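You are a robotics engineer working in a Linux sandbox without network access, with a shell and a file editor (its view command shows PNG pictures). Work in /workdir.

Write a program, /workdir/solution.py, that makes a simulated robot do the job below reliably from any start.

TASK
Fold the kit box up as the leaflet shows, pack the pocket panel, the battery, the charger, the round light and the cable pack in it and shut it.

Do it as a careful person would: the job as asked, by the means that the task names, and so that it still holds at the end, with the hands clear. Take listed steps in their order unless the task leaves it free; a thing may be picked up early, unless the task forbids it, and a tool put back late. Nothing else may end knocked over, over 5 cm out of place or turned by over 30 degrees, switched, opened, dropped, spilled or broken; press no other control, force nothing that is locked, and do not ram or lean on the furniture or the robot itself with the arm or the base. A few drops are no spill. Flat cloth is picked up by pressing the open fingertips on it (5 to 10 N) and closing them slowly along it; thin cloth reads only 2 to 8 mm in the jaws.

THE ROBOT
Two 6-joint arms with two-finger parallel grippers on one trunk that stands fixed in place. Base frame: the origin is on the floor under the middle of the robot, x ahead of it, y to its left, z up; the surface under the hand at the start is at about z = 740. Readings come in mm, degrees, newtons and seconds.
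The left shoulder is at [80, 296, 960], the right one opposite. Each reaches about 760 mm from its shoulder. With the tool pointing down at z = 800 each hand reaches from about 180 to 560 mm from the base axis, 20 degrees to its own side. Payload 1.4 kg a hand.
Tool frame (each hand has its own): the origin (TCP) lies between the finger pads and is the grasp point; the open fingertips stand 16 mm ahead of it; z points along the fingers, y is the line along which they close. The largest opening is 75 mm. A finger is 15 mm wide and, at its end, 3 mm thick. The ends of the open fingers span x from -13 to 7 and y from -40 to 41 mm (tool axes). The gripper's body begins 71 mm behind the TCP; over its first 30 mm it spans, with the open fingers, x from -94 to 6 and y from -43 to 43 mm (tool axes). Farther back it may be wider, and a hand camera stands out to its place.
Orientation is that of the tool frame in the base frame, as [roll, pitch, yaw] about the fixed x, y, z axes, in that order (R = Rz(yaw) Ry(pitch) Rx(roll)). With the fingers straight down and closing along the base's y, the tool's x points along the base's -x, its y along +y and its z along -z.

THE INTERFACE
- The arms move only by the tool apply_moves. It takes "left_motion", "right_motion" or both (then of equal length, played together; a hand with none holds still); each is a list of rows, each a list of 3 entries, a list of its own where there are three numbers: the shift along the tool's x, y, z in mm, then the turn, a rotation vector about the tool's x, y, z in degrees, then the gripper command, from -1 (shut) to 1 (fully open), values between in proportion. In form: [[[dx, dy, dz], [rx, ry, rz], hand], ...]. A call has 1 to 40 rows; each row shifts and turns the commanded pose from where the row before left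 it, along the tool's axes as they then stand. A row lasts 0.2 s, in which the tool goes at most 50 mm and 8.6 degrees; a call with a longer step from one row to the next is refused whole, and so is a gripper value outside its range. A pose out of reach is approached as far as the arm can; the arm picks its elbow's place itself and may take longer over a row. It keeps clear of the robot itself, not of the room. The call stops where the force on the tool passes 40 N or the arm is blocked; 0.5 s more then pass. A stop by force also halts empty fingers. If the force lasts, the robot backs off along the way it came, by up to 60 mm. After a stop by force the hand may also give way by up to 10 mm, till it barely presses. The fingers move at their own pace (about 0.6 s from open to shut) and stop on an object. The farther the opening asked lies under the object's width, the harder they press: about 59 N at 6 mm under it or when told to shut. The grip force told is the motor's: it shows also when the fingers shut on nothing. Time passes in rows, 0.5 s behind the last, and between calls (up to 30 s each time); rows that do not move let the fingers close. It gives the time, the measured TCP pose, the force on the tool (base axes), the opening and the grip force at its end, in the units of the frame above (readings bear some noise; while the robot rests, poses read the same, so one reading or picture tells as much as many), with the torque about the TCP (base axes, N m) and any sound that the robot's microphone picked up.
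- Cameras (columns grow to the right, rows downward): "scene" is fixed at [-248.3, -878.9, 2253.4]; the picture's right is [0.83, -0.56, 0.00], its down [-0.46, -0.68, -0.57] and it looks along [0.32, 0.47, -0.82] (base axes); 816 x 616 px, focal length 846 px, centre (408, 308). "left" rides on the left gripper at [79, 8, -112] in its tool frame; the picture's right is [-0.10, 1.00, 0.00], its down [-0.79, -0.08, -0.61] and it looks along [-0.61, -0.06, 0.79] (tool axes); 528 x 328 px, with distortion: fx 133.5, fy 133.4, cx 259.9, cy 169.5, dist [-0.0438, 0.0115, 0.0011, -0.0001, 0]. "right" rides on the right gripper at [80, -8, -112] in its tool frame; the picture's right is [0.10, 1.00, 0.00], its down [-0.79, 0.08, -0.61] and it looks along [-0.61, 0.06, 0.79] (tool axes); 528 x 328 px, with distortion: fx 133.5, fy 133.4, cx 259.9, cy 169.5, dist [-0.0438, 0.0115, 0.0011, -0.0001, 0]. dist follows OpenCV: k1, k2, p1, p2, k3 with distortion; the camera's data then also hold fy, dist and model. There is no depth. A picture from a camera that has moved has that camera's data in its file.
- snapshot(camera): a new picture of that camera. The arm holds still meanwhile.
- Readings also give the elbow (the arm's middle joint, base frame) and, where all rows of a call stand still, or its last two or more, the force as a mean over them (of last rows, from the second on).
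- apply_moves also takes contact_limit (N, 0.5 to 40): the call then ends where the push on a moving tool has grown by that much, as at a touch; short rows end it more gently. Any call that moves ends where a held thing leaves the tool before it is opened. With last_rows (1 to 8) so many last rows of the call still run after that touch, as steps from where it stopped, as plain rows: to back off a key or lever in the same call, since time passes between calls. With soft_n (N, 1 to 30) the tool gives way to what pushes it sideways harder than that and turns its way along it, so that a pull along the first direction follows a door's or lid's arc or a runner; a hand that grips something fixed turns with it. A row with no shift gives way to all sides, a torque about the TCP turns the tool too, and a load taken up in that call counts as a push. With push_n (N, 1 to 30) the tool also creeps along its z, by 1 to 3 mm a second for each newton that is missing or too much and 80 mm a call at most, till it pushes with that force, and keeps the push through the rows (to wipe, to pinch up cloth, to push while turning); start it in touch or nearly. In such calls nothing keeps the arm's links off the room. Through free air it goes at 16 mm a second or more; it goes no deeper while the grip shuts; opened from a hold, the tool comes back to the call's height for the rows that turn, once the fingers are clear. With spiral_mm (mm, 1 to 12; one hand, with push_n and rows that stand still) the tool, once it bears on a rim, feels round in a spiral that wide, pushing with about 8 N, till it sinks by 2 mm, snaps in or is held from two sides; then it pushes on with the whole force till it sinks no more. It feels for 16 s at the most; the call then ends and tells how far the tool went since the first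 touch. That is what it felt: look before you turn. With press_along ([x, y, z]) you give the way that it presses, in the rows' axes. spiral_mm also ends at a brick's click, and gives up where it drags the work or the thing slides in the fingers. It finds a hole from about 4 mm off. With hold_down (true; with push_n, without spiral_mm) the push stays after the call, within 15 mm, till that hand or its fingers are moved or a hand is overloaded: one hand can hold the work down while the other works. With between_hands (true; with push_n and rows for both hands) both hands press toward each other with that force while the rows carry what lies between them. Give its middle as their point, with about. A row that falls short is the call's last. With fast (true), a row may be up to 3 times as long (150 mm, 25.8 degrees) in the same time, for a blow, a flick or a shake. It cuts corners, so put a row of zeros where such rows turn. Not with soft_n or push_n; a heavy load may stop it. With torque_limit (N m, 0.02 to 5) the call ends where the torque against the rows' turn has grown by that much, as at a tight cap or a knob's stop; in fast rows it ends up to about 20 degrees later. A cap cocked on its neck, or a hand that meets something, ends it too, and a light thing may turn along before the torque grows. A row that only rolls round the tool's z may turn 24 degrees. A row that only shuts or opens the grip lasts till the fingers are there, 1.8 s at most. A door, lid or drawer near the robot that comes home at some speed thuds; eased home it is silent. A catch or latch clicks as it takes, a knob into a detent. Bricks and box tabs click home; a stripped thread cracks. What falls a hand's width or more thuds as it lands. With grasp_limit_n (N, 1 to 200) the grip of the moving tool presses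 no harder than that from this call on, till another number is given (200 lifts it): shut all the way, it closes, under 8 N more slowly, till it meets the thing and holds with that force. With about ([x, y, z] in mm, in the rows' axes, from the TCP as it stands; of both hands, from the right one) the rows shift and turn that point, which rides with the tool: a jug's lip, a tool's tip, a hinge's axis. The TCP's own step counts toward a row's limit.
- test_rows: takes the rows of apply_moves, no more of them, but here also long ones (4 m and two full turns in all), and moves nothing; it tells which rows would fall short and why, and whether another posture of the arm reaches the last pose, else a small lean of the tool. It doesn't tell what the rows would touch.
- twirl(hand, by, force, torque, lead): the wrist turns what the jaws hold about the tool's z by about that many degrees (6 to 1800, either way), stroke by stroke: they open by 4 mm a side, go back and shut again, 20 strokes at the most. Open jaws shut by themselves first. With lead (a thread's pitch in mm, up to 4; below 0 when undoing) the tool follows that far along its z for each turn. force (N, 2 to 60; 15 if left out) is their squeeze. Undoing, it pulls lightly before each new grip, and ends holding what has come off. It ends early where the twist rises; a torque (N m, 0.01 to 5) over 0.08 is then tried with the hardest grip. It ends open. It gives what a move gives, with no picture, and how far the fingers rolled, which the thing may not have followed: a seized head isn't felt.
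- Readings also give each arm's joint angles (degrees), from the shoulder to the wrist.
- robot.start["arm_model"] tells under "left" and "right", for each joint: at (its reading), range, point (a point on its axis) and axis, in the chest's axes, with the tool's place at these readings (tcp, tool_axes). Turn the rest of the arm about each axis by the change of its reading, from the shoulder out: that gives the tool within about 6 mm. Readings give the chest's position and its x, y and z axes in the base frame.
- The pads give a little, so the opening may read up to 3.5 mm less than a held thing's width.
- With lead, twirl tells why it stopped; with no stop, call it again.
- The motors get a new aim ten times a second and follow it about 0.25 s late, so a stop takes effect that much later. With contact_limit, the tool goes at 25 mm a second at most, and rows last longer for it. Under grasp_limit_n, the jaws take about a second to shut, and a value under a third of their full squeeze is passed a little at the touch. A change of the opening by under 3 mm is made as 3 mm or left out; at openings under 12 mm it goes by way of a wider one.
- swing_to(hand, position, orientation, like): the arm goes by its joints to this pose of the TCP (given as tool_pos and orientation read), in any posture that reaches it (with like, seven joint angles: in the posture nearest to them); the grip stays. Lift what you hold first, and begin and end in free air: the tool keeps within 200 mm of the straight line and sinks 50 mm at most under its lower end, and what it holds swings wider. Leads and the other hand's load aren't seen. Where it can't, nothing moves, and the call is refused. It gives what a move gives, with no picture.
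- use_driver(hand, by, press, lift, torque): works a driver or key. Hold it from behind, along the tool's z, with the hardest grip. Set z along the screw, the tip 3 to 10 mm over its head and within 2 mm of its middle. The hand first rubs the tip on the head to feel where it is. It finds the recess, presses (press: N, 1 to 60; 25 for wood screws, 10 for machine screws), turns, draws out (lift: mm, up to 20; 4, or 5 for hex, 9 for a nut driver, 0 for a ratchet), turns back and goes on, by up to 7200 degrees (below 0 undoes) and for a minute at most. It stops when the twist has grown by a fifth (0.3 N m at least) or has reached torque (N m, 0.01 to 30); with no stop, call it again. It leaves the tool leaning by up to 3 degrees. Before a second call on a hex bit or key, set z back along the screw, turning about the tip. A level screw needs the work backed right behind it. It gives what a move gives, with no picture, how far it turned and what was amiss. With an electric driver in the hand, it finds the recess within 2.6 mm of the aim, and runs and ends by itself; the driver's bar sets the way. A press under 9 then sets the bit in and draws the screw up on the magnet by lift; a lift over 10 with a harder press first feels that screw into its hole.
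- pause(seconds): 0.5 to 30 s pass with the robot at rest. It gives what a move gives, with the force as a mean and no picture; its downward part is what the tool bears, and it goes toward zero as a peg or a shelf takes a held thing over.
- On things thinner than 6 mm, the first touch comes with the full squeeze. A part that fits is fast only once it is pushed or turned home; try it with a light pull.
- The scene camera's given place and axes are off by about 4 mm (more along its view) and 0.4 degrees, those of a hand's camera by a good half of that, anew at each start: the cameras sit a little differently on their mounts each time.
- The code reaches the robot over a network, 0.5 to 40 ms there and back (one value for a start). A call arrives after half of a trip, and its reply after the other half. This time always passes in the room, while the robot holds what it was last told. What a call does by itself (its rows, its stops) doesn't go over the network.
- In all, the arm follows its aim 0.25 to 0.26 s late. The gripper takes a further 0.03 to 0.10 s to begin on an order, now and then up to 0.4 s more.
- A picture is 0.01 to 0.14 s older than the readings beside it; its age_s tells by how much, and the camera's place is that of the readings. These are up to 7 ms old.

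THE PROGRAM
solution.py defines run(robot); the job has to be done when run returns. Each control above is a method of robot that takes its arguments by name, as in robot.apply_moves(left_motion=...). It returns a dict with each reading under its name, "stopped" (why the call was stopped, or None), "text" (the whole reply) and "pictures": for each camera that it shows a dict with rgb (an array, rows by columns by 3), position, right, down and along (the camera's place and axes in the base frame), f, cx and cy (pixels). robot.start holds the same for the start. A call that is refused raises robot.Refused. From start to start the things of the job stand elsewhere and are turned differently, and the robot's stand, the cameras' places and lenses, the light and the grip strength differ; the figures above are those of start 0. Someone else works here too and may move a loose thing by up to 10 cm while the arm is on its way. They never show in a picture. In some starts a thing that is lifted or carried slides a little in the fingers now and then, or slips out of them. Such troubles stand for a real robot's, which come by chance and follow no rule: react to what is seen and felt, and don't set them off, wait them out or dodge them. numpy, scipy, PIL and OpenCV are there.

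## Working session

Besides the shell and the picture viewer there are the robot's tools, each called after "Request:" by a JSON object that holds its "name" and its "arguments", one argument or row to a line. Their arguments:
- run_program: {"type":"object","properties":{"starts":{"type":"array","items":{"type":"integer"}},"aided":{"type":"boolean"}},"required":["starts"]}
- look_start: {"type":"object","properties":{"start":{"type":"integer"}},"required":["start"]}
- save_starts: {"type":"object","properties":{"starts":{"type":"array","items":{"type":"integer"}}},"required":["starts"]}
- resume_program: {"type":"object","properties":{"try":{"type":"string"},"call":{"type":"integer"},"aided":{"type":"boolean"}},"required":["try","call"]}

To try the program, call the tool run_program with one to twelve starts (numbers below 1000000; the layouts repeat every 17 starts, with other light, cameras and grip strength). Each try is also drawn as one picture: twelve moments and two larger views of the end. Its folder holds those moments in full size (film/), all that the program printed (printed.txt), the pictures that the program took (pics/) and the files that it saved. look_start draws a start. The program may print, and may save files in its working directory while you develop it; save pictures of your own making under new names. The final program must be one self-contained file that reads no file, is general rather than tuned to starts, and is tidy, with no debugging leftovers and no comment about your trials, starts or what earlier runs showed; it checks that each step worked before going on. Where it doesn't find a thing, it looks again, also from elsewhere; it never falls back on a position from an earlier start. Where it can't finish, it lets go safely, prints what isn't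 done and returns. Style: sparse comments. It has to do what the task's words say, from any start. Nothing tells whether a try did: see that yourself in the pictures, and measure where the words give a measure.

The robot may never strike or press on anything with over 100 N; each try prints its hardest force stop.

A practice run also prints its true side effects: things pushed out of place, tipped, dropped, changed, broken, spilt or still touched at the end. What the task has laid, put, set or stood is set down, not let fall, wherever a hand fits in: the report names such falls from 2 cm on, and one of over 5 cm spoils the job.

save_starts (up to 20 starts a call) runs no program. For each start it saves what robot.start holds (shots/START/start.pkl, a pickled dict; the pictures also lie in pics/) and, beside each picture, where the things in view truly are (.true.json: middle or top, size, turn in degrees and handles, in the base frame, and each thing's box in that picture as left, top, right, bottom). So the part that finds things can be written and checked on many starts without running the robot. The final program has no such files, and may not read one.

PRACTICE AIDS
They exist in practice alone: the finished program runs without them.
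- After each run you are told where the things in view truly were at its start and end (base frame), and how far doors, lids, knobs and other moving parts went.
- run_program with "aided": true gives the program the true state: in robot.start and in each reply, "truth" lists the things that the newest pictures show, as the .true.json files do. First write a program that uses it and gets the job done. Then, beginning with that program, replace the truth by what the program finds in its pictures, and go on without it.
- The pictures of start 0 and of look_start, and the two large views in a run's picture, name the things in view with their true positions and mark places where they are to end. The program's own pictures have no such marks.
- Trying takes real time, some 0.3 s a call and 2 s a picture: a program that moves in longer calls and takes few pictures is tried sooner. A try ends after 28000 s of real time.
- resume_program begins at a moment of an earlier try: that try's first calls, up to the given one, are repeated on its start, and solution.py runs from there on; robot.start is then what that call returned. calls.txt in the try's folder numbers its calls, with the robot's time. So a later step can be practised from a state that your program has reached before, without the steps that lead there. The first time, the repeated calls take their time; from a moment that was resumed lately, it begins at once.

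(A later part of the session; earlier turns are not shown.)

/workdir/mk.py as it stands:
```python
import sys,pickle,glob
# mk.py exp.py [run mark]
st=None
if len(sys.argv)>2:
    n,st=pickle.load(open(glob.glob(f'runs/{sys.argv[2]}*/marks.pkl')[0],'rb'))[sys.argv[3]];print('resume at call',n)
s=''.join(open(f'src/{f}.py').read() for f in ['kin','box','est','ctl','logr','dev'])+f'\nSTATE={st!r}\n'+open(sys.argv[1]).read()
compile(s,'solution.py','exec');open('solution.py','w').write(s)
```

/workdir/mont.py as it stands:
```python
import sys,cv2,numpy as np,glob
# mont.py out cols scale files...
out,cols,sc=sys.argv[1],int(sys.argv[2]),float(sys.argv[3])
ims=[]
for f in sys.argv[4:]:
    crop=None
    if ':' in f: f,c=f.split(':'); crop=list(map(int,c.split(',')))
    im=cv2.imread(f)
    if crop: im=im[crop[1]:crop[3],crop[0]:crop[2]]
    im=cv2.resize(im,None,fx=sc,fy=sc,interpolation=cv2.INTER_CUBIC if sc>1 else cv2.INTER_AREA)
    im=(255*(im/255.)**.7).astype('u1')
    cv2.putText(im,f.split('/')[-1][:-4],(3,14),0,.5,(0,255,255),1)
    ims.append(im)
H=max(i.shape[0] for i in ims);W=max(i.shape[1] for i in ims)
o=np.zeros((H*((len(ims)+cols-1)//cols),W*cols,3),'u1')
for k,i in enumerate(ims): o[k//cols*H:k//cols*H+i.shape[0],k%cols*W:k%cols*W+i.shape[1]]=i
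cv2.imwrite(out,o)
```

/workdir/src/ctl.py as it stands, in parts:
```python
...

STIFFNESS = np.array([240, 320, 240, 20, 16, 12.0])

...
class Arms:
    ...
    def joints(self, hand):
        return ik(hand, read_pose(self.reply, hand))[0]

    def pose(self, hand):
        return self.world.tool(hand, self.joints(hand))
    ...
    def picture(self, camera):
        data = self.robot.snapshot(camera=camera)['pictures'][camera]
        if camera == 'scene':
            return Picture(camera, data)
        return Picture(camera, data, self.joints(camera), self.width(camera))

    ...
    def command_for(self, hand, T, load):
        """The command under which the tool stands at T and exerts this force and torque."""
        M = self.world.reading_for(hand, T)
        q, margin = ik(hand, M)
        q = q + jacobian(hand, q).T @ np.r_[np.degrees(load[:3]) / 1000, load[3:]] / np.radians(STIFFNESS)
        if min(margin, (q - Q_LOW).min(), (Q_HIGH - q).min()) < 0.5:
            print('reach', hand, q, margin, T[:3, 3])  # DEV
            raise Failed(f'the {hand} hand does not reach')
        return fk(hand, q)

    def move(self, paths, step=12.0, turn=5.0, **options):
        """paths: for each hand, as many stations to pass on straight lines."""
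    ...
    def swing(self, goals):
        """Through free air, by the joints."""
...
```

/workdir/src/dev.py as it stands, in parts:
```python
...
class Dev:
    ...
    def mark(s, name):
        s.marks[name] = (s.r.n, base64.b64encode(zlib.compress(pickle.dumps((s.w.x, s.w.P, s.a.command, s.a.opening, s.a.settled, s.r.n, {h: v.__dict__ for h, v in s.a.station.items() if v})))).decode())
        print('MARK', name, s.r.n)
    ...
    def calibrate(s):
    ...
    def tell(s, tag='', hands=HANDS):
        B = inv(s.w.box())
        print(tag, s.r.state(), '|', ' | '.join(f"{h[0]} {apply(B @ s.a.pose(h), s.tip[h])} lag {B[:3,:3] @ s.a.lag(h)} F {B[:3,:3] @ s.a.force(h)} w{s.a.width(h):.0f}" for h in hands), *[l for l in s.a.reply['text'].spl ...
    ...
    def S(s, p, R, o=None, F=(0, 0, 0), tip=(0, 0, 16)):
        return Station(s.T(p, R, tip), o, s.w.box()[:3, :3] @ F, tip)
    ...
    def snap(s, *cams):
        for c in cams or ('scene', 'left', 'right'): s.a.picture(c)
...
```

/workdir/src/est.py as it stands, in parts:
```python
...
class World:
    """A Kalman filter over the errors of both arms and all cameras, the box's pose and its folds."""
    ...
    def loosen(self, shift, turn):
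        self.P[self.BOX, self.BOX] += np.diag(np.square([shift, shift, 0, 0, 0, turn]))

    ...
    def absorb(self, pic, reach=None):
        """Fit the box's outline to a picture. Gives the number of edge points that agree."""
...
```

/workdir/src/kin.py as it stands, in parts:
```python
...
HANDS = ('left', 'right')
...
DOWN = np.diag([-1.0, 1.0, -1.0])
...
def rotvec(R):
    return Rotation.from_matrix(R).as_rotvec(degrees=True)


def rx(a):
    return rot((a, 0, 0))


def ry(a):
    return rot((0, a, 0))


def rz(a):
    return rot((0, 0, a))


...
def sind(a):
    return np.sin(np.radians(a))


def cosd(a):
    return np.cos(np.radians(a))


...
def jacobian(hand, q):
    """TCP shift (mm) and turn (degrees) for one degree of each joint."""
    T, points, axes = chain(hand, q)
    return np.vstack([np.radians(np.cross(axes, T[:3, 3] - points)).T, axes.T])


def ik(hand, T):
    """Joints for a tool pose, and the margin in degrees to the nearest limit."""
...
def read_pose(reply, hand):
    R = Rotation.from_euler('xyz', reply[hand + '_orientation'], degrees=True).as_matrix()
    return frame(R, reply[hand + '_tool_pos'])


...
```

```bash
cd /workdir && cat > tmp/k3.py <<'E'
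import pickle,glob,numpy as np
from scipy.optimize import least_squares
exec(open('src/kin.py').read())
np.set_printoptions(precision=2,suppress=True,linewidth=200)
D=[]
for f in sorted(glob.glob('runs/*/log.pkl')):
    for name,kw,r in pickle.load(open(f,'rb')):
        if 'cmd' in r and not r['stopped']:
            for h in HANDS:
                T=read_pose(r,h);C=r['cmd'][h]
                q=ik(h,T)[0]
                J=jacobian(h,q);J[:3]=np.degrees(J[:3])/1000
                W=-np.r_[r[h+'_ft_force'],r[h+'_torque']]
                e=np.r_[(C-T)[:3,3]/1000,np.radians(rotvec(C[:3,:3]@T[:3,:3].T))]
                if np.linalg.norm(e[:3])>.004 and np.linalg.norm(e[:3])<.06 and h+'_motion' in kw: D.append((J,e,W,f[5:8],h,np.radians(ik(h,C)[0]-q)))
def res(x):
    return np.concatenate([(x[:6]*np.linalg.solve(J,e*np.r_[[x[6]]*3,[1]*3])-J.T@W)/[.6,.8,.8,.2,.1,.05] for J,e,W,*_ in D])
s=least_squares(res,[80,80,80,10,10,10,1],loss='soft_l1');print(s.x,np.std(s.fun))
def res2(x):
    return np.concatenate([(x[:6]*dq-J.T@W)/[.6,.8,.8,.2,.1,.05] for J,e,W,_,_,dq in D])
s2=least_squares(res2,[80,80,80,10,10,10],loss='soft_l1');print(s2.x,np.std(s2.fun))
for (J,e,W,n,h,dq),r in zip(D,s2.fun.reshape(-1,6)): print(n,h[0],e[:3]*1000,np.degrees(e[3:]),W,np.degrees(dq),r)
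E
python3 tmp/k3.py
```

```text
[ 0.25 -1.07 20.45 -0.06  0.08  1.93  2.02] 5.022640754719711
[  0.53 270.69   0.01   0.35   0.13   0.4 ] 6.59934961101432
003 l [19.49 16.05 -1.5 ] [ 50.1    0.9  -40.44] [ 0.8  -0.2   0.5  -0.03 -0.01 -0.01] [-23.06   1.11 -29.41  38.02  50.62 -15.4 ] [-0.4   6.82  0.46  1.88  2.45 -2.31]
003 l [19.49 16.05 -1.4 ] [ 50.13   0.8  -40.41] [ 0.7  -0.6   1.2  -0.01 -0.   -0.02] [-23.08   1.   -29.3   37.88  50.67 -15.28] [-0.21  6.31  0.48  1.79  3.61 -1.82]
003 l [-28.39 -38.83  -3.98] [ 29.46  15.22 -15.72] [-1.7  -0.7  -0.   -0.03 -0.02  0.03] [-23.85  14.71 -24.3   33.21  23.66   5.69] [ 0.17 86.59 -0.82 -0.7   2.39  0.94]
003 l [-28.29 -38.73  -3.98] [ 29.47  15.19 -15.62] [-2.   -0.7   0.3  -0.    0.01  0.02] [-23.83  14.7  -24.28  33.19  23.69   5.77] [ 0.24 86.52 -0.93 -1.14  2.49  1.23]
003 l [-4.71 -1.55 13.9 ] [ 48.48  10.53 -27.44] [-0.5   0.1   1.2  -0.01 -0.03 -0.  ] [-22.07   0.04 -33.16  56.62  44.49  -8.16] [-0.27  0.56 -0.    1.8   2.71 -0.36]
003 l [-5.01 -1.95 13.5 ] [ 48.46  10.63 -27.47] [-1.2  -0.4   0.8   0.01  0.02 -0.  ] [-22.14   0.16 -33.17  56.56  44.46  -8.14] [ 0.11  0.94 -0.49  0.83  2.77 -0.19]
003 l [  6.21 -28.49  24.98] [46.49 47.54  5.97] [-0.6  -1.   -0.3   0.07  0.01 -0.  ] [-10.14  -9.46 -20.78  50.56  51.83  25.91] [  0.6  -56.13  -0.31   1.32   0.18   4.05]
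003 l [  6.21 -28.49  24.98] [46.49 47.54  5.97] [0.2  0.8  0.3  0.09 0.03 0.03] [-10.14  -9.46 -20.78  50.56  51.83  25.91] [ -0.76 -55.7    0.14   1.54   0.66   3.08]
003 r [-5.15  1.46 -0.14] [0.19 0.25 0.4 ] [ 2.6   2.2  -2.    0.03 -0.01  0.01] [ 0.52 -0.14  0.56 -0.5   0.18 -0.31] [ 0.74 -1.32  0.83  1.47  4.06  1.45]
003 r [-4.75  1.26  0.06] [0.12 0.18 0.3 ] [ 0.4   0.5  -0.    0.01 -0.02 -0.02] [ 0.51 -0.22  0.57 -0.45  0.04 -0.32] [ 0.09 -1.15  0.31  0.59  0.47  0.44]
003 r [-4.19  0.59 -0.21] [ 0.01 -0.08  0.38] [ 1.4   2.2   0.3  -0.03 -0.01  0.06] [ 0.57 -0.37  0.62 -0.32 -0.13 -0.16] [-0.18 -1.7   1.22  3.03 -0.06 -3.49]
003 r [-4.09  0.49 -0.31] [ 0.01 -0.08  0.38] [ 0.2   0.4   1.2  -0.   -0.01  0.02] [ 0.55 -0.36  0.64 -0.34 -0.12 -0.14] [-0.07 -1.48  0.65  0.97  0.2  -1.14]
003 r [-5.53  2.7  -1.18] [0.11 0.24 0.41] [ 2.3   3.5  -0.1   0.01  0.01 -0.  ] [ 0.53 -0.15  0.55 -0.39  0.14 -0.26] [-0.35 -0.17  1.55  4.22 -0.77 -2.6 ]
003 r [-5.93  2.6  -1.08] [0.11 0.24 0.41] [ 1.2   2.3  -1.2  -0.    0.01 -0.01] [ 0.56 -0.23  0.69 -0.45  0.12 -0.28] [-0.46 -1.78  0.41  1.77 -0.88 -0.85]
003 r [-4.67  0.57 -1.55] [-0.44  0.18  0.15] [ 2.    3.6   0.6  -0.01  0.01 -0.02] [ 0.53  0.09  0.23  0.38 -0.12 -0.43] [-0.88  1.61  1.66  4.01 -0.18 -2.75]
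003 r [-4.67  0.47 -1.65] [-0.44  0.18  0.15] [ 0.8   2.3  -0.5  -0.02  0.04 -0.  ] [ 0.52  0.08  0.28  0.34 -0.12 -0.42] [-0.86  0.57  0.68  2.17 -1.84 -1.57]
003 r [-5.23  1.56 -1.02] [0.04 0.31 0.4 ] [ 2.1   2.2  -0.6   0.04  0.01  0.01] [ 0.46 -0.13  0.61 -0.4   0.17 -0.21] [ 0.47 -0.58  0.93  2.52  2.05  1.13]
003 r [-5.23  1.56 -1.12] [0.04 0.31 0.4 ] [ 2.2   1.9  -0.4   0.01 -0.03 -0.  ] [ 0.46 -0.12  0.62 -0.41  0.17 -0.21] [ 0.72 -0.39  0.97  2.52  2.56  0.68]
003 r [-3.89  0.79  0.67] [-0.06 -0.3   0.59] [-0.5   0.2   0.5  -0.01 -0.03  0.01] [ 0.48 -0.55  0.84 -0.36 -0.22  0.21] [-0.47 -2.92  0.14 -0.01 -0.79  0.06]
003 r [-4.13  0.28  0.52] [-0.2   0.13 -0.01] [ 0.2  -0.    0.9  -0.   -0.01 -0.02] [ 0.5  -0.32  0.36  0.24 -0.15 -0.49] [ 0.15 -1.41  0.34  0.31  0.32  0.3 ]
003 r [-4.33  0.08  0.22] [-0.18  0.03  0.19] [ 0.2   0.4   0.6   0.01  0.01 -0.  ] [ 0.52 -0.39  0.58  0.   -0.17 -0.3 ] [-0.05 -1.93  0.39  0.62 -0.34  0.37]
003 r [-4.28  2.7  -0.86] [-0.06 -0.    0.51] [-1.6  -2.4   0.6   0.03 -0.03 -0.  ] [ 0.53 -0.18  0.5  -0.28 -0.05  0.01] [ 0.71 -0.97 -0.79 -2.1   1.23  1.5 ]
003 r [-4.48  3.   -0.66] [-0.06 -0.    0.61] [-0.4  -1.1  -1.2   0.01 -0.02 -0.03] [ 0.56 -0.19  0.46 -0.21 -0.01  0.07] [ 0.57 -1.98 -0.93 -1.77  1.26  1.7 ]
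003 r [-4.02  1.28 -0.36] [0.12 0.34 0.4 ] [ 0.5  -0.   -0.2   0.01  0.02  0.02] [ 0.31 -0.28  0.45  0.    0.29 -0.09] [ 0.21 -1.75  0.08  0.26  0.34 -0.35]
003 r [-4.02  1.38 -0.46] [-0.06  0.25  0.4 ] [-0.    0.4   0.3   0.04  0.01  0.02] [ 0.4  -0.26  0.4   0.08  0.07 -0.05] [-0.27 -1.34  0.24  0.49 -1.02 -0.2 ]
003 r [-4.23  1.15  0.1 ] [0.28 0.1  0.15] [-0.6  -1.4   1.    0.03 -0.02 -0.02] [ 0.56 -0.32  0.53 -0.27 -0.03 -0.49] [ 0.27 -1.57 -0.26 -0.7   0.59 -0.24]
003 r [-4.13  1.15  0.2 ] [0.28 0.1  0.05] [-0.5  -0.9   1.1   0.01 -0.04 -0.02] [ 0.58 -0.33  0.51 -0.22 -0.09 -0.59] [ 0.13 -1.5  -0.01 -0.18  0.46 -0.16]
003 r [-4.18  1.54 -0.59] [0.07 0.11 0.08] [-0.5   0.1  -0.8   0.04 -0.02 -0.05] [ 0.51 -0.14  0.43 -0.34 -0.12 -0.43] [-0.3  -1.28 -0.35 -0.4  -0.32  0.79]
003 r [-4.08  1.54 -0.49] [0.11 0.01 0.08] [ 0.6   0.7  -0.4  -0.02 -0.04 -0.02] [ 0.52 -0.19  0.52 -0.45 -0.17 -0.41] [ 0.16 -1.19  0.26  0.85  0.93 -0.09]
003 r [-3.98  1.21  0.54] [0.28 0.22 0.49] [ 0.1  -0.3  -1.2   0.05 -0.02  0.01] [ 0.39 -0.44  0.42 -0.01  0.32 -0.19] [ 0.15 -3.01 -0.45 -0.66  0.79 -0.89]
003 r [-3.91  1.54 -0.59] [0.02 0.33 0.31] [ 1.9  -0.1  -0.4   0.04  0.1  -0.04] [ 0.35 -0.24  0.5   0.02  0.08 -0.07] [ 0.76 -1.46  0.57  1.14  1.25  3.4 ]
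003 r [-3.91  1.64 -0.59] [0.04 0.25 0.26] [ 1.5   0.5   0.3   0.03  0.05 -0.01] [ 0.37 -0.3   0.62 -0.16  0.06 -0.15] [ 0.25 -1.46  0.74  1.36 -0.36  2.12]
003 r [-5.04  1.69 -1.06] [-0.12  0.13  0.57] [ 1.    0.8  -0.4  -0.    0.02 -0.01] [ 0.62 -0.17  0.57 -0.24  0.04 -0.06] [ 0.3  -1.09  0.3   1.48  0.45 -0.91]
003 r [-4.94  1.49 -1.06] [-0.12  0.13  0.57] [ 0.9   1.6  -0.1   0.02  0.03  0.01] [ 0.6  -0.2   0.63 -0.26  0.04 -0.03] [-0.14 -1.    0.6   2.23 -0.71 -1.69]
003 r [-4.1   1.92  0.13] [-0.24  0.07  0.14] [-4.5  -4.4   0.2   0.02 -0.03 -0.01] [ 0.52 -0.2   0.39  0.15 -0.17 -0.38] [ 0.67 -2.17 -2.08 -7.08  0.79  2.03]
003 r [-3.4   2.72  1.43] [-0.1  -0.1   0.14] [-1.6  -1.9  -0.6  -0.03 -0.03 -0.01] [ 0.54 -0.23  0.14  0.21 -0.2  -0.39] [ 0.47 -2.14 -1.05 -2.83  0.62  0.69]
003 r [-3.65  1.83  0.73] [0.03 0.08 0.46] [ 0.3  -0.7  -1.2   0.01 -0.01  0.03] [ 0.56 -0.23  0.08  0.18  0.02 -0.14] [ 0.42 -2.   -0.65 -1.05  0.1   0.34]
003 r [-3.95  1.53 -0.67] [-0.05  0.28  0.53] [ 1.3   1.6  -0.7  -0.01  0.03  0.01] [ 0.51 -0.08  0.13  0.14  0.21 -0.1 ] [ 0.03 -0.52  0.66  1.52 -0.86 -1.3 ]
003 r [-4.15  1.33 -1.07] [0.01 0.36 0.53] [ 1.1  -1.   -0.2  -0.03  0.03 -0.  ] [ 0.49 -0.09  0.24  0.03  0.31 -0.13] [ 1.05 -0.76 -0.31 -0.71  2.07  0.15]
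003 r [-3.85  1.43 -1.17] [0.01 0.36 0.53] [ 1.    1.5  -0.   -0.04  0.05  0.04] [ 0.44 -0.04  0.2   0.02  0.32 -0.09] [-0.16 -0.04  0.76  1.48 -0.83 -2.06]
003 r [-4.55  0.93 -0.77] [0.01 0.36 0.33] [-1.5  -0.7  -0.2  -0.04 -0.    0.02] [ 0.55 -0.18  0.28  0.14  0.17 -0.37] [-0.56 -1.42 -0.72 -1.57 -1.1   0.44]
003 r [-4.45  0.53  0.43] [0.02 0.22 0.24] [-2.   -0.6   0.8  -0.02  0.03 -0.04] [ 0.58 -0.39  0.32  0.24  0.01 -0.41] [-0.78 -2.17 -0.41 -1.13 -1.13  1.51]
003 r [-4.35  1.73  0.93] [0.17 0.09 0.27] [-1.8   0.5   1.9   0.01 -0.   -0.08] [ 0.67 -0.33  0.2   0.12 -0.06 -0.44] [-1.06 -1.05  0.53  0.71 -0.92  0.99]
003 r [-4.55  0.83  0.23] [0.1  0.15 0.16] [-1.1  -1.    1.   -0.01  0.02 -0.02] [ 0.65 -0.31  0.32  0.1  -0.08 -0.54] [-0.15 -1.59 -0.31 -0.93  0.4   0.95]
003 r [-3.95  1.33  0.73] [0.17 0.09 0.17] [-1.7  -2.6   0.5  -0.02 -0.02 -0.  ] [ 0.61 -0.3   0.21  0.09 -0.08 -0.47] [ 0.14 -2.03 -1.28 -2.85  1.18  1.75]
003 r [-4.35  0.93  0.83] [0.1  0.15 0.16] [-0.1  -1.4   1.2  -0.03 -0.03 -0.05] [ 0.63 -0.37  0.22  0.25 -0.07 -0.52] [ 0.61 -1.86 -0.21 -0.75  2.74  0.69]
003 r [-4.05  0.83 -0.37] [-0.12  0.2   0.13] [ 0.6   0.9  -0.5  -0.   -0.04 -0.07] [ 0.6  -0.09  0.06  0.34 -0.11 -0.49] [ 0.1  -0.56  0.34  0.89  0.12  0.26]
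003 r [-4.35  0.83  0.23] [-0.12  0.2   0.13] [ 0.4   1.2  -0.9  -0.02 -0.03  0.01] [ 0.64 -0.2   0.05  0.48 -0.13 -0.53] [-0.27 -1.43  0.26  0.77 -1.11 -1.11]
003 r [-3.85  1.53 -0.27] [-0.12  0.2   0.23] [-0.3   2.   -0.9   0.01 -0.05 -0.03] [ 0.59 -0.01 -0.1   0.39 -0.05 -0.39] [-0.93 -0.16  0.51  1.39 -2.49 -0.48]
003 r [-4.05  1.03  0.63] [0.02 0.22 0.34] [-0.1  -1.3   0.9  -0.03  0.02 -0.01] [ 0.54 -0.32  0.17  0.29  0.09 -0.28] [ 0.5  -1.72 -0.3  -0.93  1.83  0.44]
003 r [-4.05  1.53  0.73] [0.1  0.15 0.46] [ 1.   -0.9  -0.9   0.01  0.01  0.02] [ 0.56 -0.32  0.19  0.14  0.11 -0.19] [ 0.91 -2.37 -0.5  -0.84  1.21  0.32]
003 r [-4.25  1.13  0.53] [0.1  0.15 0.46] [-0.8  -0.1  -0.4  -0.04 -0.02  0.02] [ 0.57 -0.36  0.33  0.06  0.1  -0.19] [-0.43 -2.44 -0.37 -0.76 -0.94 -0.24]
003 r [-4.15  1.73  1.43] [0.24 0.17 0.47] [-0.9  -2.2   1.3   0.04  0.03 -0.  ] [ 0.57 -0.47  0.24  0.13  0.17 -0.21] [ 0.41 -2.5  -0.63 -1.58  1.69  1.66]
003 r [-3.85  2.13  1.33] [0.24 0.17 0.47] [-0.2  -2.1   0.5   0.04 -0.03  0.02] [ 0.55 -0.37  0.12  0.16  0.18 -0.2 ] [ 0.72 -2.23 -0.7  -1.48  2.22  0.94]
003 r [-3.95  2.03  0.43] [0.3  0.24 0.47] [-0.1  -2.4   2.    0.02 -0.01  0.04] [ 0.52 -0.28  0.23 -0.06  0.28 -0.22] [ 0.87 -1.04 -0.31 -1.08  3.57  0.02]
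003 r [-3.95  1.83  0.53] [0.23 0.31 0.46] [-0.1  -0.   -0.3   0.02 -0.02  0.01] [ 0.5  -0.3   0.16  0.12  0.3  -0.23] [-0.06 -1.92 -0.09 -0.06 -0.3   0.02]
003 r [-4.25  2.13  0.33] [0.3  0.24 0.47] [-0.5  -2.3   1.4   0.04  0.01  0.08] [ 0.58 -0.27  0.24 -0.07  0.25 -0.28] [ 0.55 -1.28 -0.55 -1.4   2.14  0.02]
003 r [-4.15  1.73  0.23] [0.09 0.29 0.44] [-1.9  -2.1   1.1  -0.01  0.03 -0.01] [ 0.56 -0.23  0.1   0.24  0.21 -0.26] [-0.15 -1.3  -0.91 -2.22  0.52  1.86]
003 r [-4.15  2.33  1.13] [0.15 0.37 0.44] [ 0.2   0.2   0.9  -0.02  0.03 -0.  ] [ 0.57 -0.32 -0.09  0.5   0.29 -0.31] [ 0.04 -1.43  0.41  0.59  0.54 -0.64]
003 r [-4.15  2.73  0.83] [0.09 0.29 0.44] [-0.4   0.8   0.3   0.05 -0.01 -0.  ] [ 0.64 -0.17 -0.18  0.48  0.17 -0.33] [-0.53 -0.72  0.43  0.97 -1.16 -0.14]
003 r [-3.55  2.13  0.83] [0.09 0.29 0.34] [-1.6  -0.2   0.9  -0.02  0.01  0.02] [ 0.52 -0.19 -0.15  0.46  0.18 -0.31] [-0.81 -0.88 -0.1  -0.48 -1.14 -0.08]
003 r [-3.75  1.33  0.43] [0.09 0.29 0.34] [ 0.2  -0.4   2.2   0.01  0.01  0.01] [ 0.49 -0.27  0.09  0.29  0.19 -0.29] [ 0.26 -0.57  0.67  0.9   2.09 -0.9 ]
003 r [-4.55  1.73 -0.67] [0.09 0.29 0.44] [ 1.2   1.9  -1.    0.04 -0.01  0.06] [ 0.62 -0.11  0.2   0.04  0.18 -0.32] [-0.22 -0.75  0.72  1.9  -1.58 -2.01]
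003 r [-4.25  1.73 -0.27] [0.15 0.37 0.44] [ 0.2  -0.1  -1.1   0.03 -0.01  0.02] [ 0.54 -0.19  0.16  0.12  0.3  -0.29] [ 0.12 -1.58 -0.36 -0.42 -0.59  0.29]
003 r [-3.75  2.13 -0.77] [0.23 0.31 0.36] [ 0.2   0.4  -0.3   0.04 -0.    0.01] [ 0.52 -0.01  0.11 -0.1   0.25 -0.33] [-0.06 -0.06  0.15  0.47 -0.58 -0.07]
003 r [-3.75  1.73 -0.07] [0.23 0.31 0.36] [-0.1  -0.1   0.7   0.01  0.02  0.02] [ 0.49 -0.18  0.16  0.02  0.26 -0.31] [-0.04 -0.76  0.19  0.23  0.21 -0.38]
003 r [-3.65  2.13 -0.97] [0.15 0.37 0.34] [-0.2  -0.4  -0.3   0.02 -0.03 -0.02] [ 0.49  0.06  0.    0.04  0.28 -0.34] [ 0.1   0.18 -0.28 -0.44  0.21  0.74]
003 r [-3.85  1.33 -0.67] [0.15 0.37 0.34] [ 0.5  -0.   -1.    0.06 -0.02 -0.01] [ 0.47 -0.12  0.2   0.03  0.29 -0.31] [ 0.3  -1.09 -0.17  0.01 -0.15  0.75]
003 r [-3.95  1.93 -0.87] [0.15 0.37 0.34] [ 0.5  -0.4  -1.8   0.04  0.03  0.02] [ 0.53 -0.01  0.07  0.04  0.26 -0.37] [ 0.41 -0.88 -0.67 -0.97 -0.8   1.  ]
009 r [ -8.93 -22.94 -25.74] [-7.24  0.25  0.03] [  0.7    1.5  -19.9   -0.05  -0.06   0.02] [ 0.18  1.1   1.83  1.78 -5.96  1.93] [-0.73 -5.95 -6.26 -2.01 12.88 -6.27]
009 l [23.66 -6.87  3.94] [-1.09 -5.85 -0.99] [ 4.6   0.7   0.8   0.02 -0.12  0.02] [ 0.23 -0.23 -0.07 -4.98  2.9  -1.55] [-1.95 -0.19  1.78  3.73 -7.    3.5 ]
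009 r [-25.61 -22.37 -25.54] [-7.07  4.71  0.29] [ -3.3    3.   -21.2   -0.05   0.06  -0.  ] [ 0.42  1.54  1.35  5.2  -3.71  1.  ] [-3.91 -4.91 -7.84 -5.57  7.75 -1.54]
009 l [23.88 -6.44  5.35] [-0.91 -5.92 -1.01] [ 6.5  -0.8   2.7   0.02 -0.07  0.03] [ 0.22 -0.38 -0.16 -4.67  3.08 -1.58] [-1.86  0.28  3.37  6.3  -7.66  5.1 ]
009 r [-25.48 -21.96 -24.95] [-6.89  4.83  0.28] [ -2.6    3.   -21.9   -0.05   0.03   0.06] [ 0.39  1.6   1.15  5.33 -3.49  0.95] [-3.63 -4.77 -7.8  -4.86  8.72 -3.55]
009 l [23.95 -6.71  6.25] [-0.94 -5.85 -1.01] [ 6.7  -0.2   2.3   0.01 -0.03  0.02] [ 0.23 -0.44 -0.32 -4.42  3.   -1.58] [-2.21 -0.38  3.12  5.93 -8.09  5.45]
009 r [-25.8  -21.96 -25.25] [-6.89  4.86  0.28] [ -2.5    2.   -21.7   -0.04   0.06   0.06] [ 0.4   1.59  1.26  5.25 -3.49  0.94] [-2.87 -4.88 -7.92 -5.39  9.66 -3.58]
009 l [24.02 -6.78  6.35] [-0.98 -5.85 -1.1 ] [ 6.6   0.3   2.9   0.02  0.07 -0.01] [ 0.24 -0.47 -0.3  -4.45  2.96 -1.68] [-2.38 -0.51  2.94  5.   -8.27  6.06]
009 r [-25.86 -21.96 -25.06] [-6.94  4.81  0.34] [ -2.5    2.5  -20.8   -0.04   0.07   0.04] [ 0.42  1.55  1.27  5.28 -3.55  0.99] [-3.19 -4.5  -7.52 -4.99  8.52 -2.72]
009 r [-25.38 -21.87 -24.95] [-7.05  4.92  0.28] [ -2.2    2.4  -21.8   -0.03   0.07   0.01] [ 0.42  1.8   0.7   5.74 -3.59  0.95] [-2.9  -3.59 -7.78 -4.97  9.6  -2.75]
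009 r [-24.68 -22.08 -24.91] [-6.85  4.46  0.33] [ -3.6    1.9  -22.6    0.01   0.01   0.03] [ 0.38  1.42  1.49  4.89 -3.63  1.06] [-3.34 -6.62 -8.53 -6.31  9.3  -3.18]
009 r [-22.41 -21.92 -25.4 ] [-6.94  4.06  0.24] [ -3.     3.   -21.1   -0.04   0.02   0.01] [ 0.35  1.64  1.07  4.79 -3.91  1.1 ] [-3.76 -4.13 -7.66 -5.09  7.94 -2.31]
009 r [ -8.23 -22.94 -24.94] [-7.23  0.78  0.06] [ -1.2    1.6  -21.6   -0.01  -0.08   0.01] [ 0.06  1.73  0.37  3.1  -5.64  2.01] [-1.81 -3.67 -7.45 -4.13 11.71 -5.2 ]
009 r [ -8.33 -22.94 -25.04] [-7.28  0.71  0.01] [ -0.2    1.4  -21.7    0.01  -0.04   0.05] [ 0.09  1.64  0.55  2.94 -5.74  1.96] [-1.19 -4.08 -7.2  -3.38 12.54 -6.25]
009 r [ -8.33 -22.94 -25.04] [-7.28  0.71  0.01] [ -0.2    1.6  -22.1   -0.03  -0.08   0.05] [ 0.09  1.64  0.55  2.94 -5.74  1.96] [-1.34 -4.3  -7.28 -3.27 13.08 -6.77]
009 r [ -8.33 -22.94 -25.04] [-7.28  0.71  0.01] [ -0.4    0.4  -21.4    0.02  -0.04   0.01] [ 0.09  1.64  0.55  2.94 -5.74  1.96] [-0.52 -4.05 -7.36 -4.05 13.4  -5.74]
009 r [ -8.33 -23.04 -25.04] [-7.28  0.71  0.01] [ -0.1    1.4  -22.9   -0.02  -0.05  -0.  ] [ 0.08  1.63  0.58  2.93 -5.74  1.97] [-1.06 -4.91 -7.59 -3.55 13.9  -5.97]
009 r [ -8.33 -23.04 -25.14] [-7.36  0.77  0.01] [ -1.2    2.3  -21.9    0.02  -0.04  -0.01] [ 0.09  1.73  0.37  3.13 -5.78  1.97] [-2.28 -3.8  -7.44 -3.92 10.78 -4.26]
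009 r [ -8.43 -23.14 -25.14] [-7.36  0.77  0.01] [  0.4    2.4  -22.8    0.01  -0.04   0.02] [ 0.09  1.69  0.45  3.09 -5.78  1.97] [-1.54 -4.24 -7.19 -2.49 12.77 -6.16]
009 r [ -8.43 -23.14 -25.14] [-7.36  0.77  0.01] [ -0.8    1.3  -21.9   -0.01  -0.06   0.01] [ 0.09  1.69  0.45  3.09 -5.78  1.97] [-1.38 -4.06 -7.5  -4.06 12.62 -5.48]
009 r [ -8.43 -23.24 -25.24] [-7.36  0.77  0.01] [ -0.5    1.   -21.4    0.03  -0.05  -0.  ] [ 0.08  1.69  0.47  3.07 -5.78  1.98] [-0.99 -3.7  -7.27 -3.78 12.59 -5.4 ]
009 r [ -8.43 -23.24 -25.24] [-7.36  0.77  0.01] [ -1.7    1.7  -21.3    0.01  -0.03   0.02] [ 0.08  1.69  0.47  3.07 -5.78  1.98] [-2.17 -3.85 -7.54 -4.69 10.54 -4.29]
009 r [ -8.43 -23.24 -25.24] [-7.36  0.77  0.01] [  0.9    1.8  -21.9   -0.    -0.04   0.04] [ 0.08  1.69  0.47  3.07 -5.78  1.98] [-0.87 -3.64 -6.83 -2.18 13.37 -6.82]
009 r [ -8.43 -23.24 -25.24] [-7.36  0.77  0.01] [ -0.5    1.6  -21.1   -0.03  -0.07   0.02] [ 0.08  1.69  0.47  3.07 -5.78  1.98] [-1.45 -3.45 -7.06 -3.45 12.19 -5.66]
010 r [ -8.93 -22.94 -25.74] [-7.22  0.45  0.02] [  0.8    1.4  -19.8   -0.04  -0.07   0.02] [ 0.14  1.28  1.46  2.12 -5.84  1.92] [-0.61 -4.75 -6.2  -1.94 12.92 -6.43]
010 l [23.08 -7.06  5.2 ] [-1.06 -5.74 -1.  ] [ 8.8  -0.4  -0.3  -0.03 -0.03 -0.05] [ 0.22 -0.24 -0.11 -4.84  2.87 -1.67] [-2.71  0.15  3.43  8.11 -8.49  8.25]
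010 r [-20.22 -22.17 -25.36] [-7.05  3.44  0.25] [ -2.3    1.8  -20.8   -0.06   0.01  -0.03] [ 0.33  1.57  1.09  4.44 -4.29  1.29] [-2.47 -4.35 -7.56 -5.06 10.23 -2.65]
010 l [23.15 -6.54  6.35] [-0.94 -5.82 -1.02] [ 5.3   0.3   2.2   0.04 -0.03 -0.  ] [ 0.22 -0.42 -0.08 -4.68  3.01 -1.72] [-1.95 -0.69  2.37  4.17 -7.47  4.78]
010 r [-20.12 -22.17 -25.36] [-7.05  3.44  0.25] [ -3.4    3.3  -20.9   -0.08  -0.     0.02] [ 0.33  1.6   1.04  4.47 -4.29  1.29] [-4.21 -4.32 -7.68 -5.34  7.51 -2.23]
010 r [ -9.13 -23.14 -25.54] [-7.12  0.59  0.02] [ -1.3    1.6  -20.    -0.05  -0.09   0.02] [ 0.09  1.28  1.46  2.19 -5.67  1.92] [-1.88 -5.34 -6.94 -3.9  10.91 -5.01]
010 l [18.63 -6.8   9.39] [-1.06 -4.96  0.04] [ 4.5   0.9  -1.4   0.01 -0.21  0.02] [ 0.29 -0.05 -0.44 -4.07  2.76 -1.34] [-2.   -0.16  1.01  2.81 -5.73  2.56]
010 r [-19.92 -21.77 -25.26] [-7.3   3.94  0.18] [ -3.5    2.4  -20.    -0.07   0.01   0.02] [ 0.34  2.24 -0.36  5.74 -4.28  1.21] [-3.62 -0.05 -7.61 -5.96  7.68 -2.02]
010 l [17.75 -5.65  9.27] [-0.92 -4.92 -0.13] [ 7.5  -0.8   0.1  -0.01 -0.15  0.01] [ 0.28 -0.26 -0.09 -4.12  2.75 -1.48] [-2.18 -0.1   3.05  6.6  -7.24  5.49]
010 r [-16.63 -21.75 -24.93] [-7.23  3.14  0.17] [ -3.3    1.3  -21.    -0.03  -0.     0.05] [ 0.27  2.18 -0.38  5.18 -4.58  1.41] [-2.78 -1.11 -8.07 -6.46  9.42 -3.4 ]
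010 l [ 9.51 -3.42  7.11] [-0.63 -2.97  0.05] [-0.2   1.2   2.1  -0.02 -0.11 -0.  ] [ 0.16 -0.16 -0.01 -2.69  1.72 -1.09] [-0.51 -0.21  0.08 -0.17 -3.87  0.61]
010 r [-16.43 -21.65 -24.83] [-7.28  3.07  0.12] [ -2.1    1.   -21.2   -0.     0.05  -0.01] [ 0.29  2.16 -0.38  5.14 -4.68  1.36] [-1.82 -1.16 -7.81 -5.6  10.84 -2.94]
010 r [-16.43 -21.65 -24.83] [-7.23  3.14  0.17] [ -3.7    2.   -21.    -0.04  -0.04   0.02] [ 0.27  2.24 -0.51  5.26 -4.58  1.41] [-3.45 -0.77 -8.03 -6.31  8.57 -2.83]
010 r [-12.59 -22.58 -25.29] [-7.19  1.83  0.07] [ -0.     2.   -21.8   -0.08  -0.02   0.01] [ 0.16  1.76  0.47  3.71 -5.16  1.67] [-1.45 -3.36 -7.1  -3.06 12.89 -5.4 ]
010 r [-12.59 -22.58 -25.29] [-7.11  1.77  0.08] [ -2.1    1.9  -21.8   -0.03   0.01  -0.02] [ 0.15  1.67  0.68  3.5  -5.12  1.67] [-2.46 -4.38 -7.84 -5.16 10.55 -3.03]
010 r [ -8.43 -22.94 -25.44] [-7.36  0.76 -0.09] [  0.6    2.5  -21.    -0.1   -0.09   0.04] [ 0.11  1.69  0.52  2.95 -5.82  1.84] [-1.54 -3.01 -6.49 -1.92 12.7  -6.72]
010 r [ -8.43 -22.94 -25.44] [-7.36  0.76 -0.09] [  1.2    2.9  -21.5   -0.04  -0.07  -0.02] [ 0.11  1.69  0.52  2.95 -5.82  1.84] [-1.4  -3.14 -6.37 -1.15 12.75 -5.97]
010 r [ -8.43 -22.94 -25.44] [-7.36  0.76 -0.09] [  0.4    2.4  -21.8   -0.06  -0.01   0.02] [ 0.11  1.69  0.52  2.95 -5.82  1.84] [-1.54 -3.65 -6.92 -2.58 12.54 -5.54]
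010 r [ -8.43 -22.94 -25.44] [-7.31  0.83 -0.05] [  0.9    2.   -20.9   -0.09  -0.08  -0.  ] [ 0.08  1.77  0.39  3.07 -5.72  1.89] [-0.95 -2.52 -6.46 -1.92 13.48 -6.3 ]
010 r [ -8.43 -22.94 -25.44] [-7.31  0.83 -0.05] [ -0.5    2.   -20.9   -0.05  -0.03   0.03] [ 0.08  1.77  0.39  3.07 -5.72  1.89] [-1.75 -2.86 -6.97 -3.42 11.48 -5.13]
010 r [ -8.43 -22.94 -25.44] [-7.31  0.83 -0.05] [ -0.9    1.4  -20.4   -0.05  -0.05   0.01] [ 0.08  1.77  0.39  3.07 -5.72  1.89] [-1.51 -2.68 -7.03 -3.95 11.64 -4.83]
010 r [ -8.43 -23.04 -25.44] [-7.31  0.83 -0.05] [ -0.4    1.9  -21.5   -0.07  -0.02  -0.01] [ 0.07  1.75  0.41  3.06 -5.72  1.9 ] [-1.56 -3.33 -7.19 -3.59 12.35 -4.64]
010 r [ -8.43 -23.04 -25.44] [-7.31  0.83 -0.05] [ -0.1    1.6  -21.9   -0.08  -0.07   0.03] [ 0.07  1.75  0.41  3.06 -5.72  1.9 ] [-1.25 -3.51 -7.23 -3.34 13.44 -6.32]
010 r [ -8.43 -23.04 -25.54] [-7.31  0.83 -0.15] [  0.7    1.3  -22.    -0.03  -0.03  -0.02] [ 0.08  1.71  0.53  2.93 -5.76  1.79] [-0.52 -3.7  -7.06 -2.78 14.22 -5.8 ]
010 r [ -8.43 -23.04 -25.44] [-7.31  0.83 -0.15] [ -0.7    2.4  -20.8   -0.05  -0.09   0.03] [ 0.08  1.7   0.52  2.94 -5.76  1.79] [-2.15 -3.11 -6.86 -3.1  11.03 -5.54]
010 r [ -8.43 -23.04 -25.44] [-7.31  0.83 -0.15] [ -0.1    0.9  -20.1   -0.02  -0.02   0.02] [ 0.08  1.7   0.52  2.94 -5.76  1.79] [-0.73 -2.77 -6.76 -3.43 12.39 -5.35]
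010 r [ -8.43 -23.04 -25.54] [-7.31  0.83 -0.15] [ -0.3    1.8  -21.2   -0.08  -0.04  -0.01] [ 0.08  1.71  0.53  2.93 -5.76  1.79] [-1.44 -3.36 -7.05 -3.4  12.55 -4.93]
011 l [  2.44 -12.72   2.38] [-3.32 -0.46  0.53] [ 2.6  -5.1  -0.3  -0.09  0.06 -0.03] [-0.39 -0.22  0.08 -1.51 -2.96  1.05] [ 1.96 -0.44  2.    4.69  7.4  -3.87]
011 l [  2.48 -12.57   3.1 ] [-3.73 -0.37  0.83] [-0.1  -4.6   0.8  -0.06  0.01 -0.  ] [-0.14 -0.36  0.19 -1.54 -3.38  1.12] [ 2.27 -1.48  0.86  1.48  7.97 -3.95]
011 l [  2.62 -12.85   3.31] [-3.76 -0.28  0.92] [-0.6  -5.2   0.8  -0.13  0.03  0.08] [-0.14 -0.3   0.04 -1.39 -3.43  1.22] [ 2.55 -1.19  0.72  1.18  9.86 -6.07]
011 l [  2.54 -13.69   4.41] [-3.97 -0.61  0.94] [ 0.2  -4.2   0.7  -0.1   0.01  0.04] [-0.22 -0.71  0.39 -1.75 -3.51  1.33] [ 1.94 -3.54  0.94  1.78  7.51 -4.34]
011 l [  2.75 -13.77   2.49] [-3.89 -0.57  0.71] [-1.3  -3.    0.3  -0.22  0.02  0.06] [-0.28 -0.33  0.29 -1.98 -3.42  1.15] [ 1.67 -1.8   0.02 -0.11  7.48 -3.63]
011 l [ 1.58 -3.79  0.58] [-0.7  -0.26  0.3 ] [-1.   -0.2   1.1  -0.02 -0.   -0.01] [-0.19  0.03 -0.15 -0.46 -0.54  0.53] [ 0.37  0.46 -0.17 -1.16  1.56 -0.04]
011 l [ 2.78 -1.68  2.47] [-0.6  -0.1   0.14] [ 1.4  -1.1  -0.8  -0.02 -0.01  0.01] [ 0.04  0.11 -0.6   0.15 -0.56  0.21] [ 0.11  0.62  0.58  1.75  0.02 -0.36]
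012 l [12.48 -4.56  2.42] [-0.99 -3.1  -0.89] [ 6.   -1.4  -1.9   0.02 -0.01 -0.04] [ 0.15 -0.47  0.16 -2.69  1.37 -1.13] [-1.26 -2.16  2.41  6.43 -4.49  5.78]
012 l [ 5.65 -1.92  2.33] [-0.39 -1.65 -0.67] [ 0.3   0.5   1.2   0.03 -0.06 -0.02] [-0.03 -0.51  0.29 -1.29  0.81 -0.71] [-0.29 -2.55  0.21 -0.18 -2.05  0.72]
012 l [-2.91 -0.29 -2.94] [-0.56  0.68  0.05] [ 2.4   0.6  -7.7  -0.04  0.06 -0.04] [ 0.08  0.1   0.49 -0.35 -0.85  0.  ] [-1.07 -2.66 -1.06  2.52  0.75  2.58]
```

```bash
cd /workdir && sed -i "s#glob.glob('runs/\*/log.pkl'))#glob.glob('runs/*/log.pkl'))[4:]#; \$d" tmp/k3.py && python3 tmp/k3.py; ls runs/011*/pics runs/004*/pics | grep png | tr '\n' ' '; python3 mont.py tmp/o.png 2 1.7 runs/011*/pics/*left.png runs/012*/pics/*left.png
```

```text
[288.2  463.83 224.37  12.85  13.01   7.08   1.04] 1.8564370822233167
[311.89 366.55 324.    12.88  12.79   8.82] 1.9853857406613444
000_left.png 000_right.png 000_scene.png 002_scene.png 004_left.png 005_right.png 008_left.png 009_right.png 011_left.png 012_right.png 015_right.png 017_left.png 018_right.png 021_left.png 022_right.png 041_left.png 056_left.png 057_scene.png 070_scene.png 
```

View /workdir/tmp/o.png

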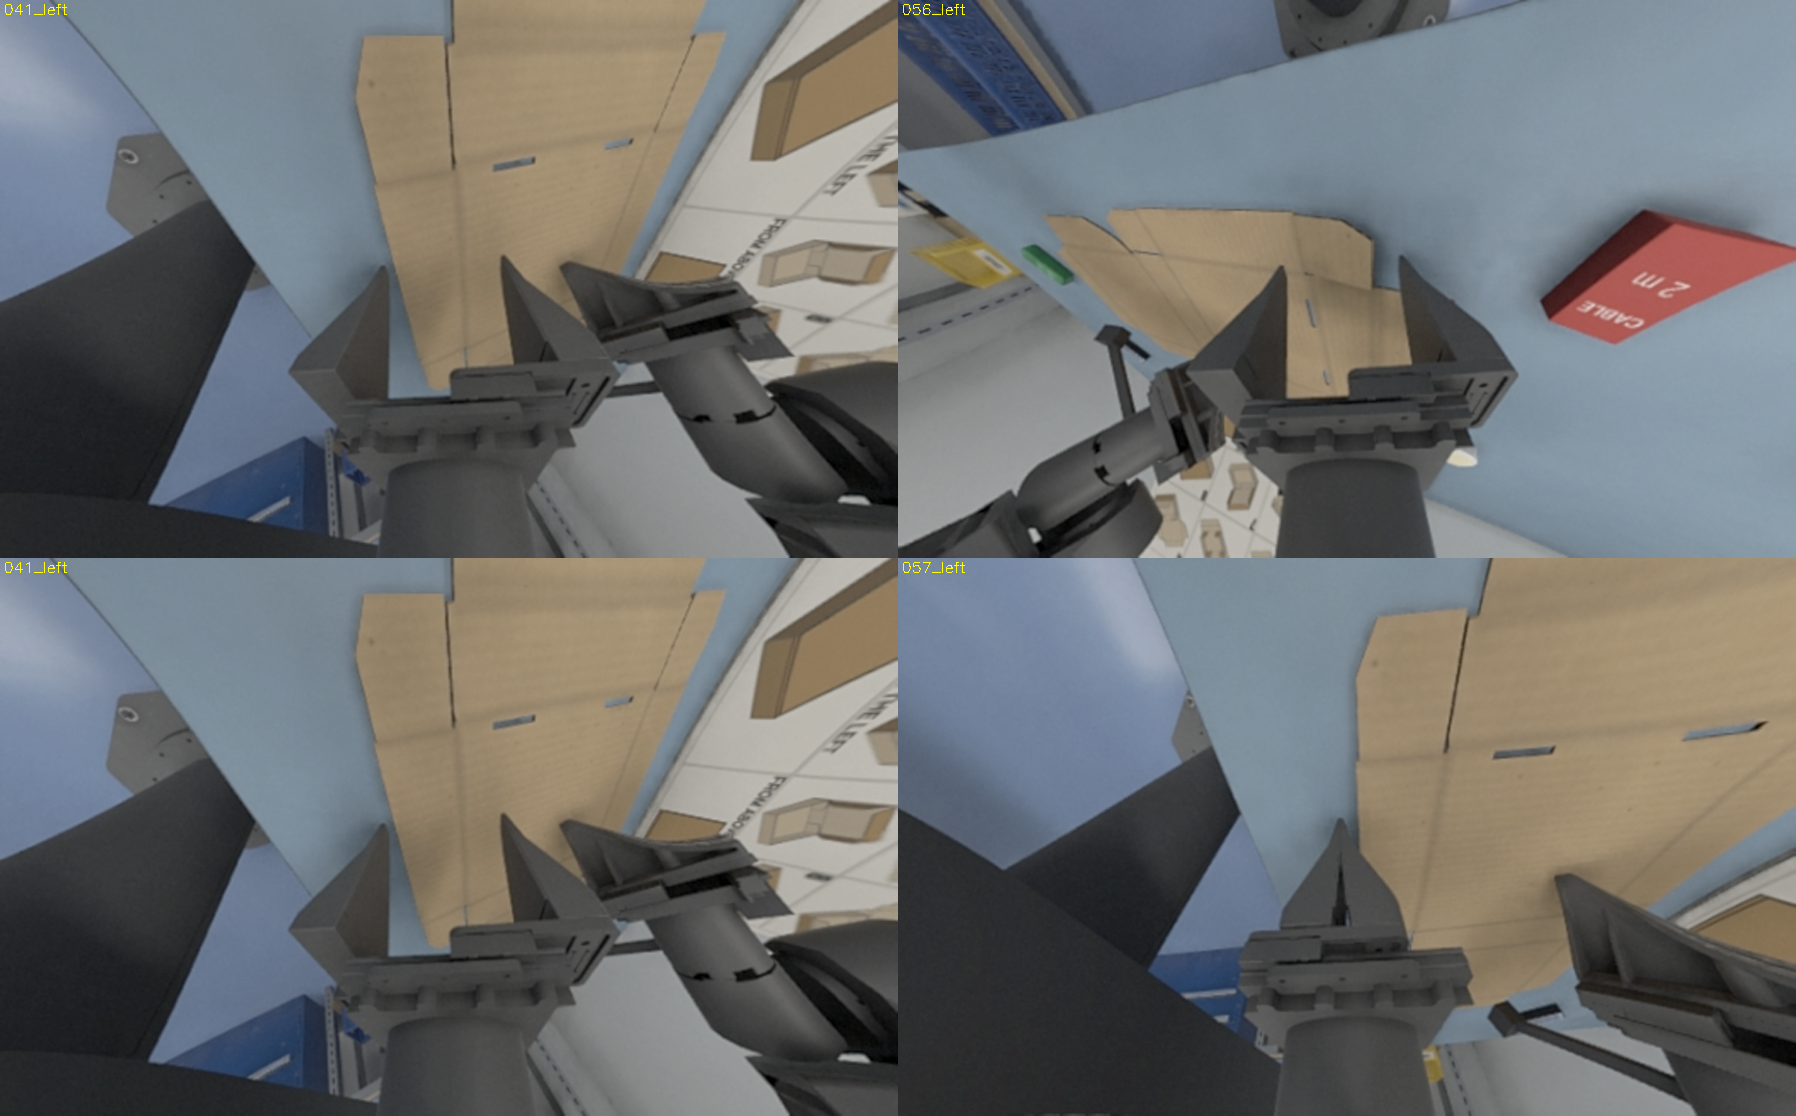

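```bash
cd /workdir && python3 - <<'E'
s=open('src/ctl.py').read()
s=s.replace("STIFFNESS = np.array([240, 320, 240, 20, 16, 12.0])","""# Degrees that a joint yields for one N m: in its motor, and unread behind it.
GIVE = np.degrees(1 / np.array([300, 350, 300, 13, 13, 10.0]))
FLEX = np.array([0.03, 0.03, 0.05, 0.35, 0.8, 0.8])""")
s=s.replace("""        return ik(hand, read_pose(self.reply, hand))[0]

    def pose""","""        q = ik(hand, read_pose(self.reply, hand))[0]
        return q - FLEX / GIVE * (ik(hand, self.command[hand])[0] - q)

    def pose""")
s=s.replace("load[3:]] / np.radians(STIFFNESS)","load[3:]] * (GIVE + FLEX)")
open('src/ctl.py','w').write(s)
E
cat > exp/e6.py <<'E'
def main(d):
    d.calibrate()
    a=d.a;Z=(0,0,0);Y=40
    tip=d.tip['left']=(0,-37.5,16)
    Rf=lambda t:ry(-t)@rz(-90)@DOWN
    Rh=rx(25)@rz(60)@DOWN
    a.swing({'right':(d.T((10,-30,40),Rh),0),'left':(d.T((-159,Y,40),Rf(5),tip),75)})
    a.move({'right':[d.S((10,-30,8),Rh,0),d.S((10,-30,5),Rh,0,(0,0,-18))],'left':[d.S((-159,Y,15),Rf(5),75,Z,tip)]*2});d.tell('hold')
    d.w.loosen(1,.3);print(d.w.absorb(a.picture('left')),d.w.x[World.BOX])
    d.mark('pre')
    def go(*ps,**k):
        a.move({'left':[d.S(p,Rf(t),75,F,tip) for p,F,t in ps]},**k)
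    P=lambda f,r: (-101.5-r*cosd(f)-1.3*sind(f),Y,1.5+r*sind(f)-1.3*cosd(f))
    F=lambda f,n,t:(n*cosd(f)+t*sind(f),0,-n*sind(f)+t*cosd(f))
    go((P(0,55.5),(0,0,-2),5),step=5);d.tell('down',['left'])
    go((P(0,53),(6,0,-1.5),5),(P(0,53),(7,0,-1),5),(P(12,53),F(12,7,1),5),(P(25,53),F(25,7,1.5),5));d.tell('lift',['left'])
    go((P(15,53),F(15,2,0),5),(P(5,59),Z,5),(P(1,58),Z,15));d.tell('rel',['left'])
    go(((-152,Y,1.5),(2,0,0),15));d.tell('in',['left'])
    go((P(15,50),(3,0,0),15),(P(30,47),(2,0,0),15),(P(45,42),(2,0,0),15),step=8);d.tell('45',['left'])
    last=45
    for f in (60,90,130,165):
        go(*[(P(g,40),Z,10) for g in range(last,f+1,5)],step=6); d.tell(f,['left'])
        last=f
        if f==90:
            go(*[(P(g,40),Z,10) for g in range(80,19,-10)],step=8); d.tell('  rel',[]);last=20
    d.snap('left')
E
python3 mk.py exp/e6.py
```

```text
(no output)
```

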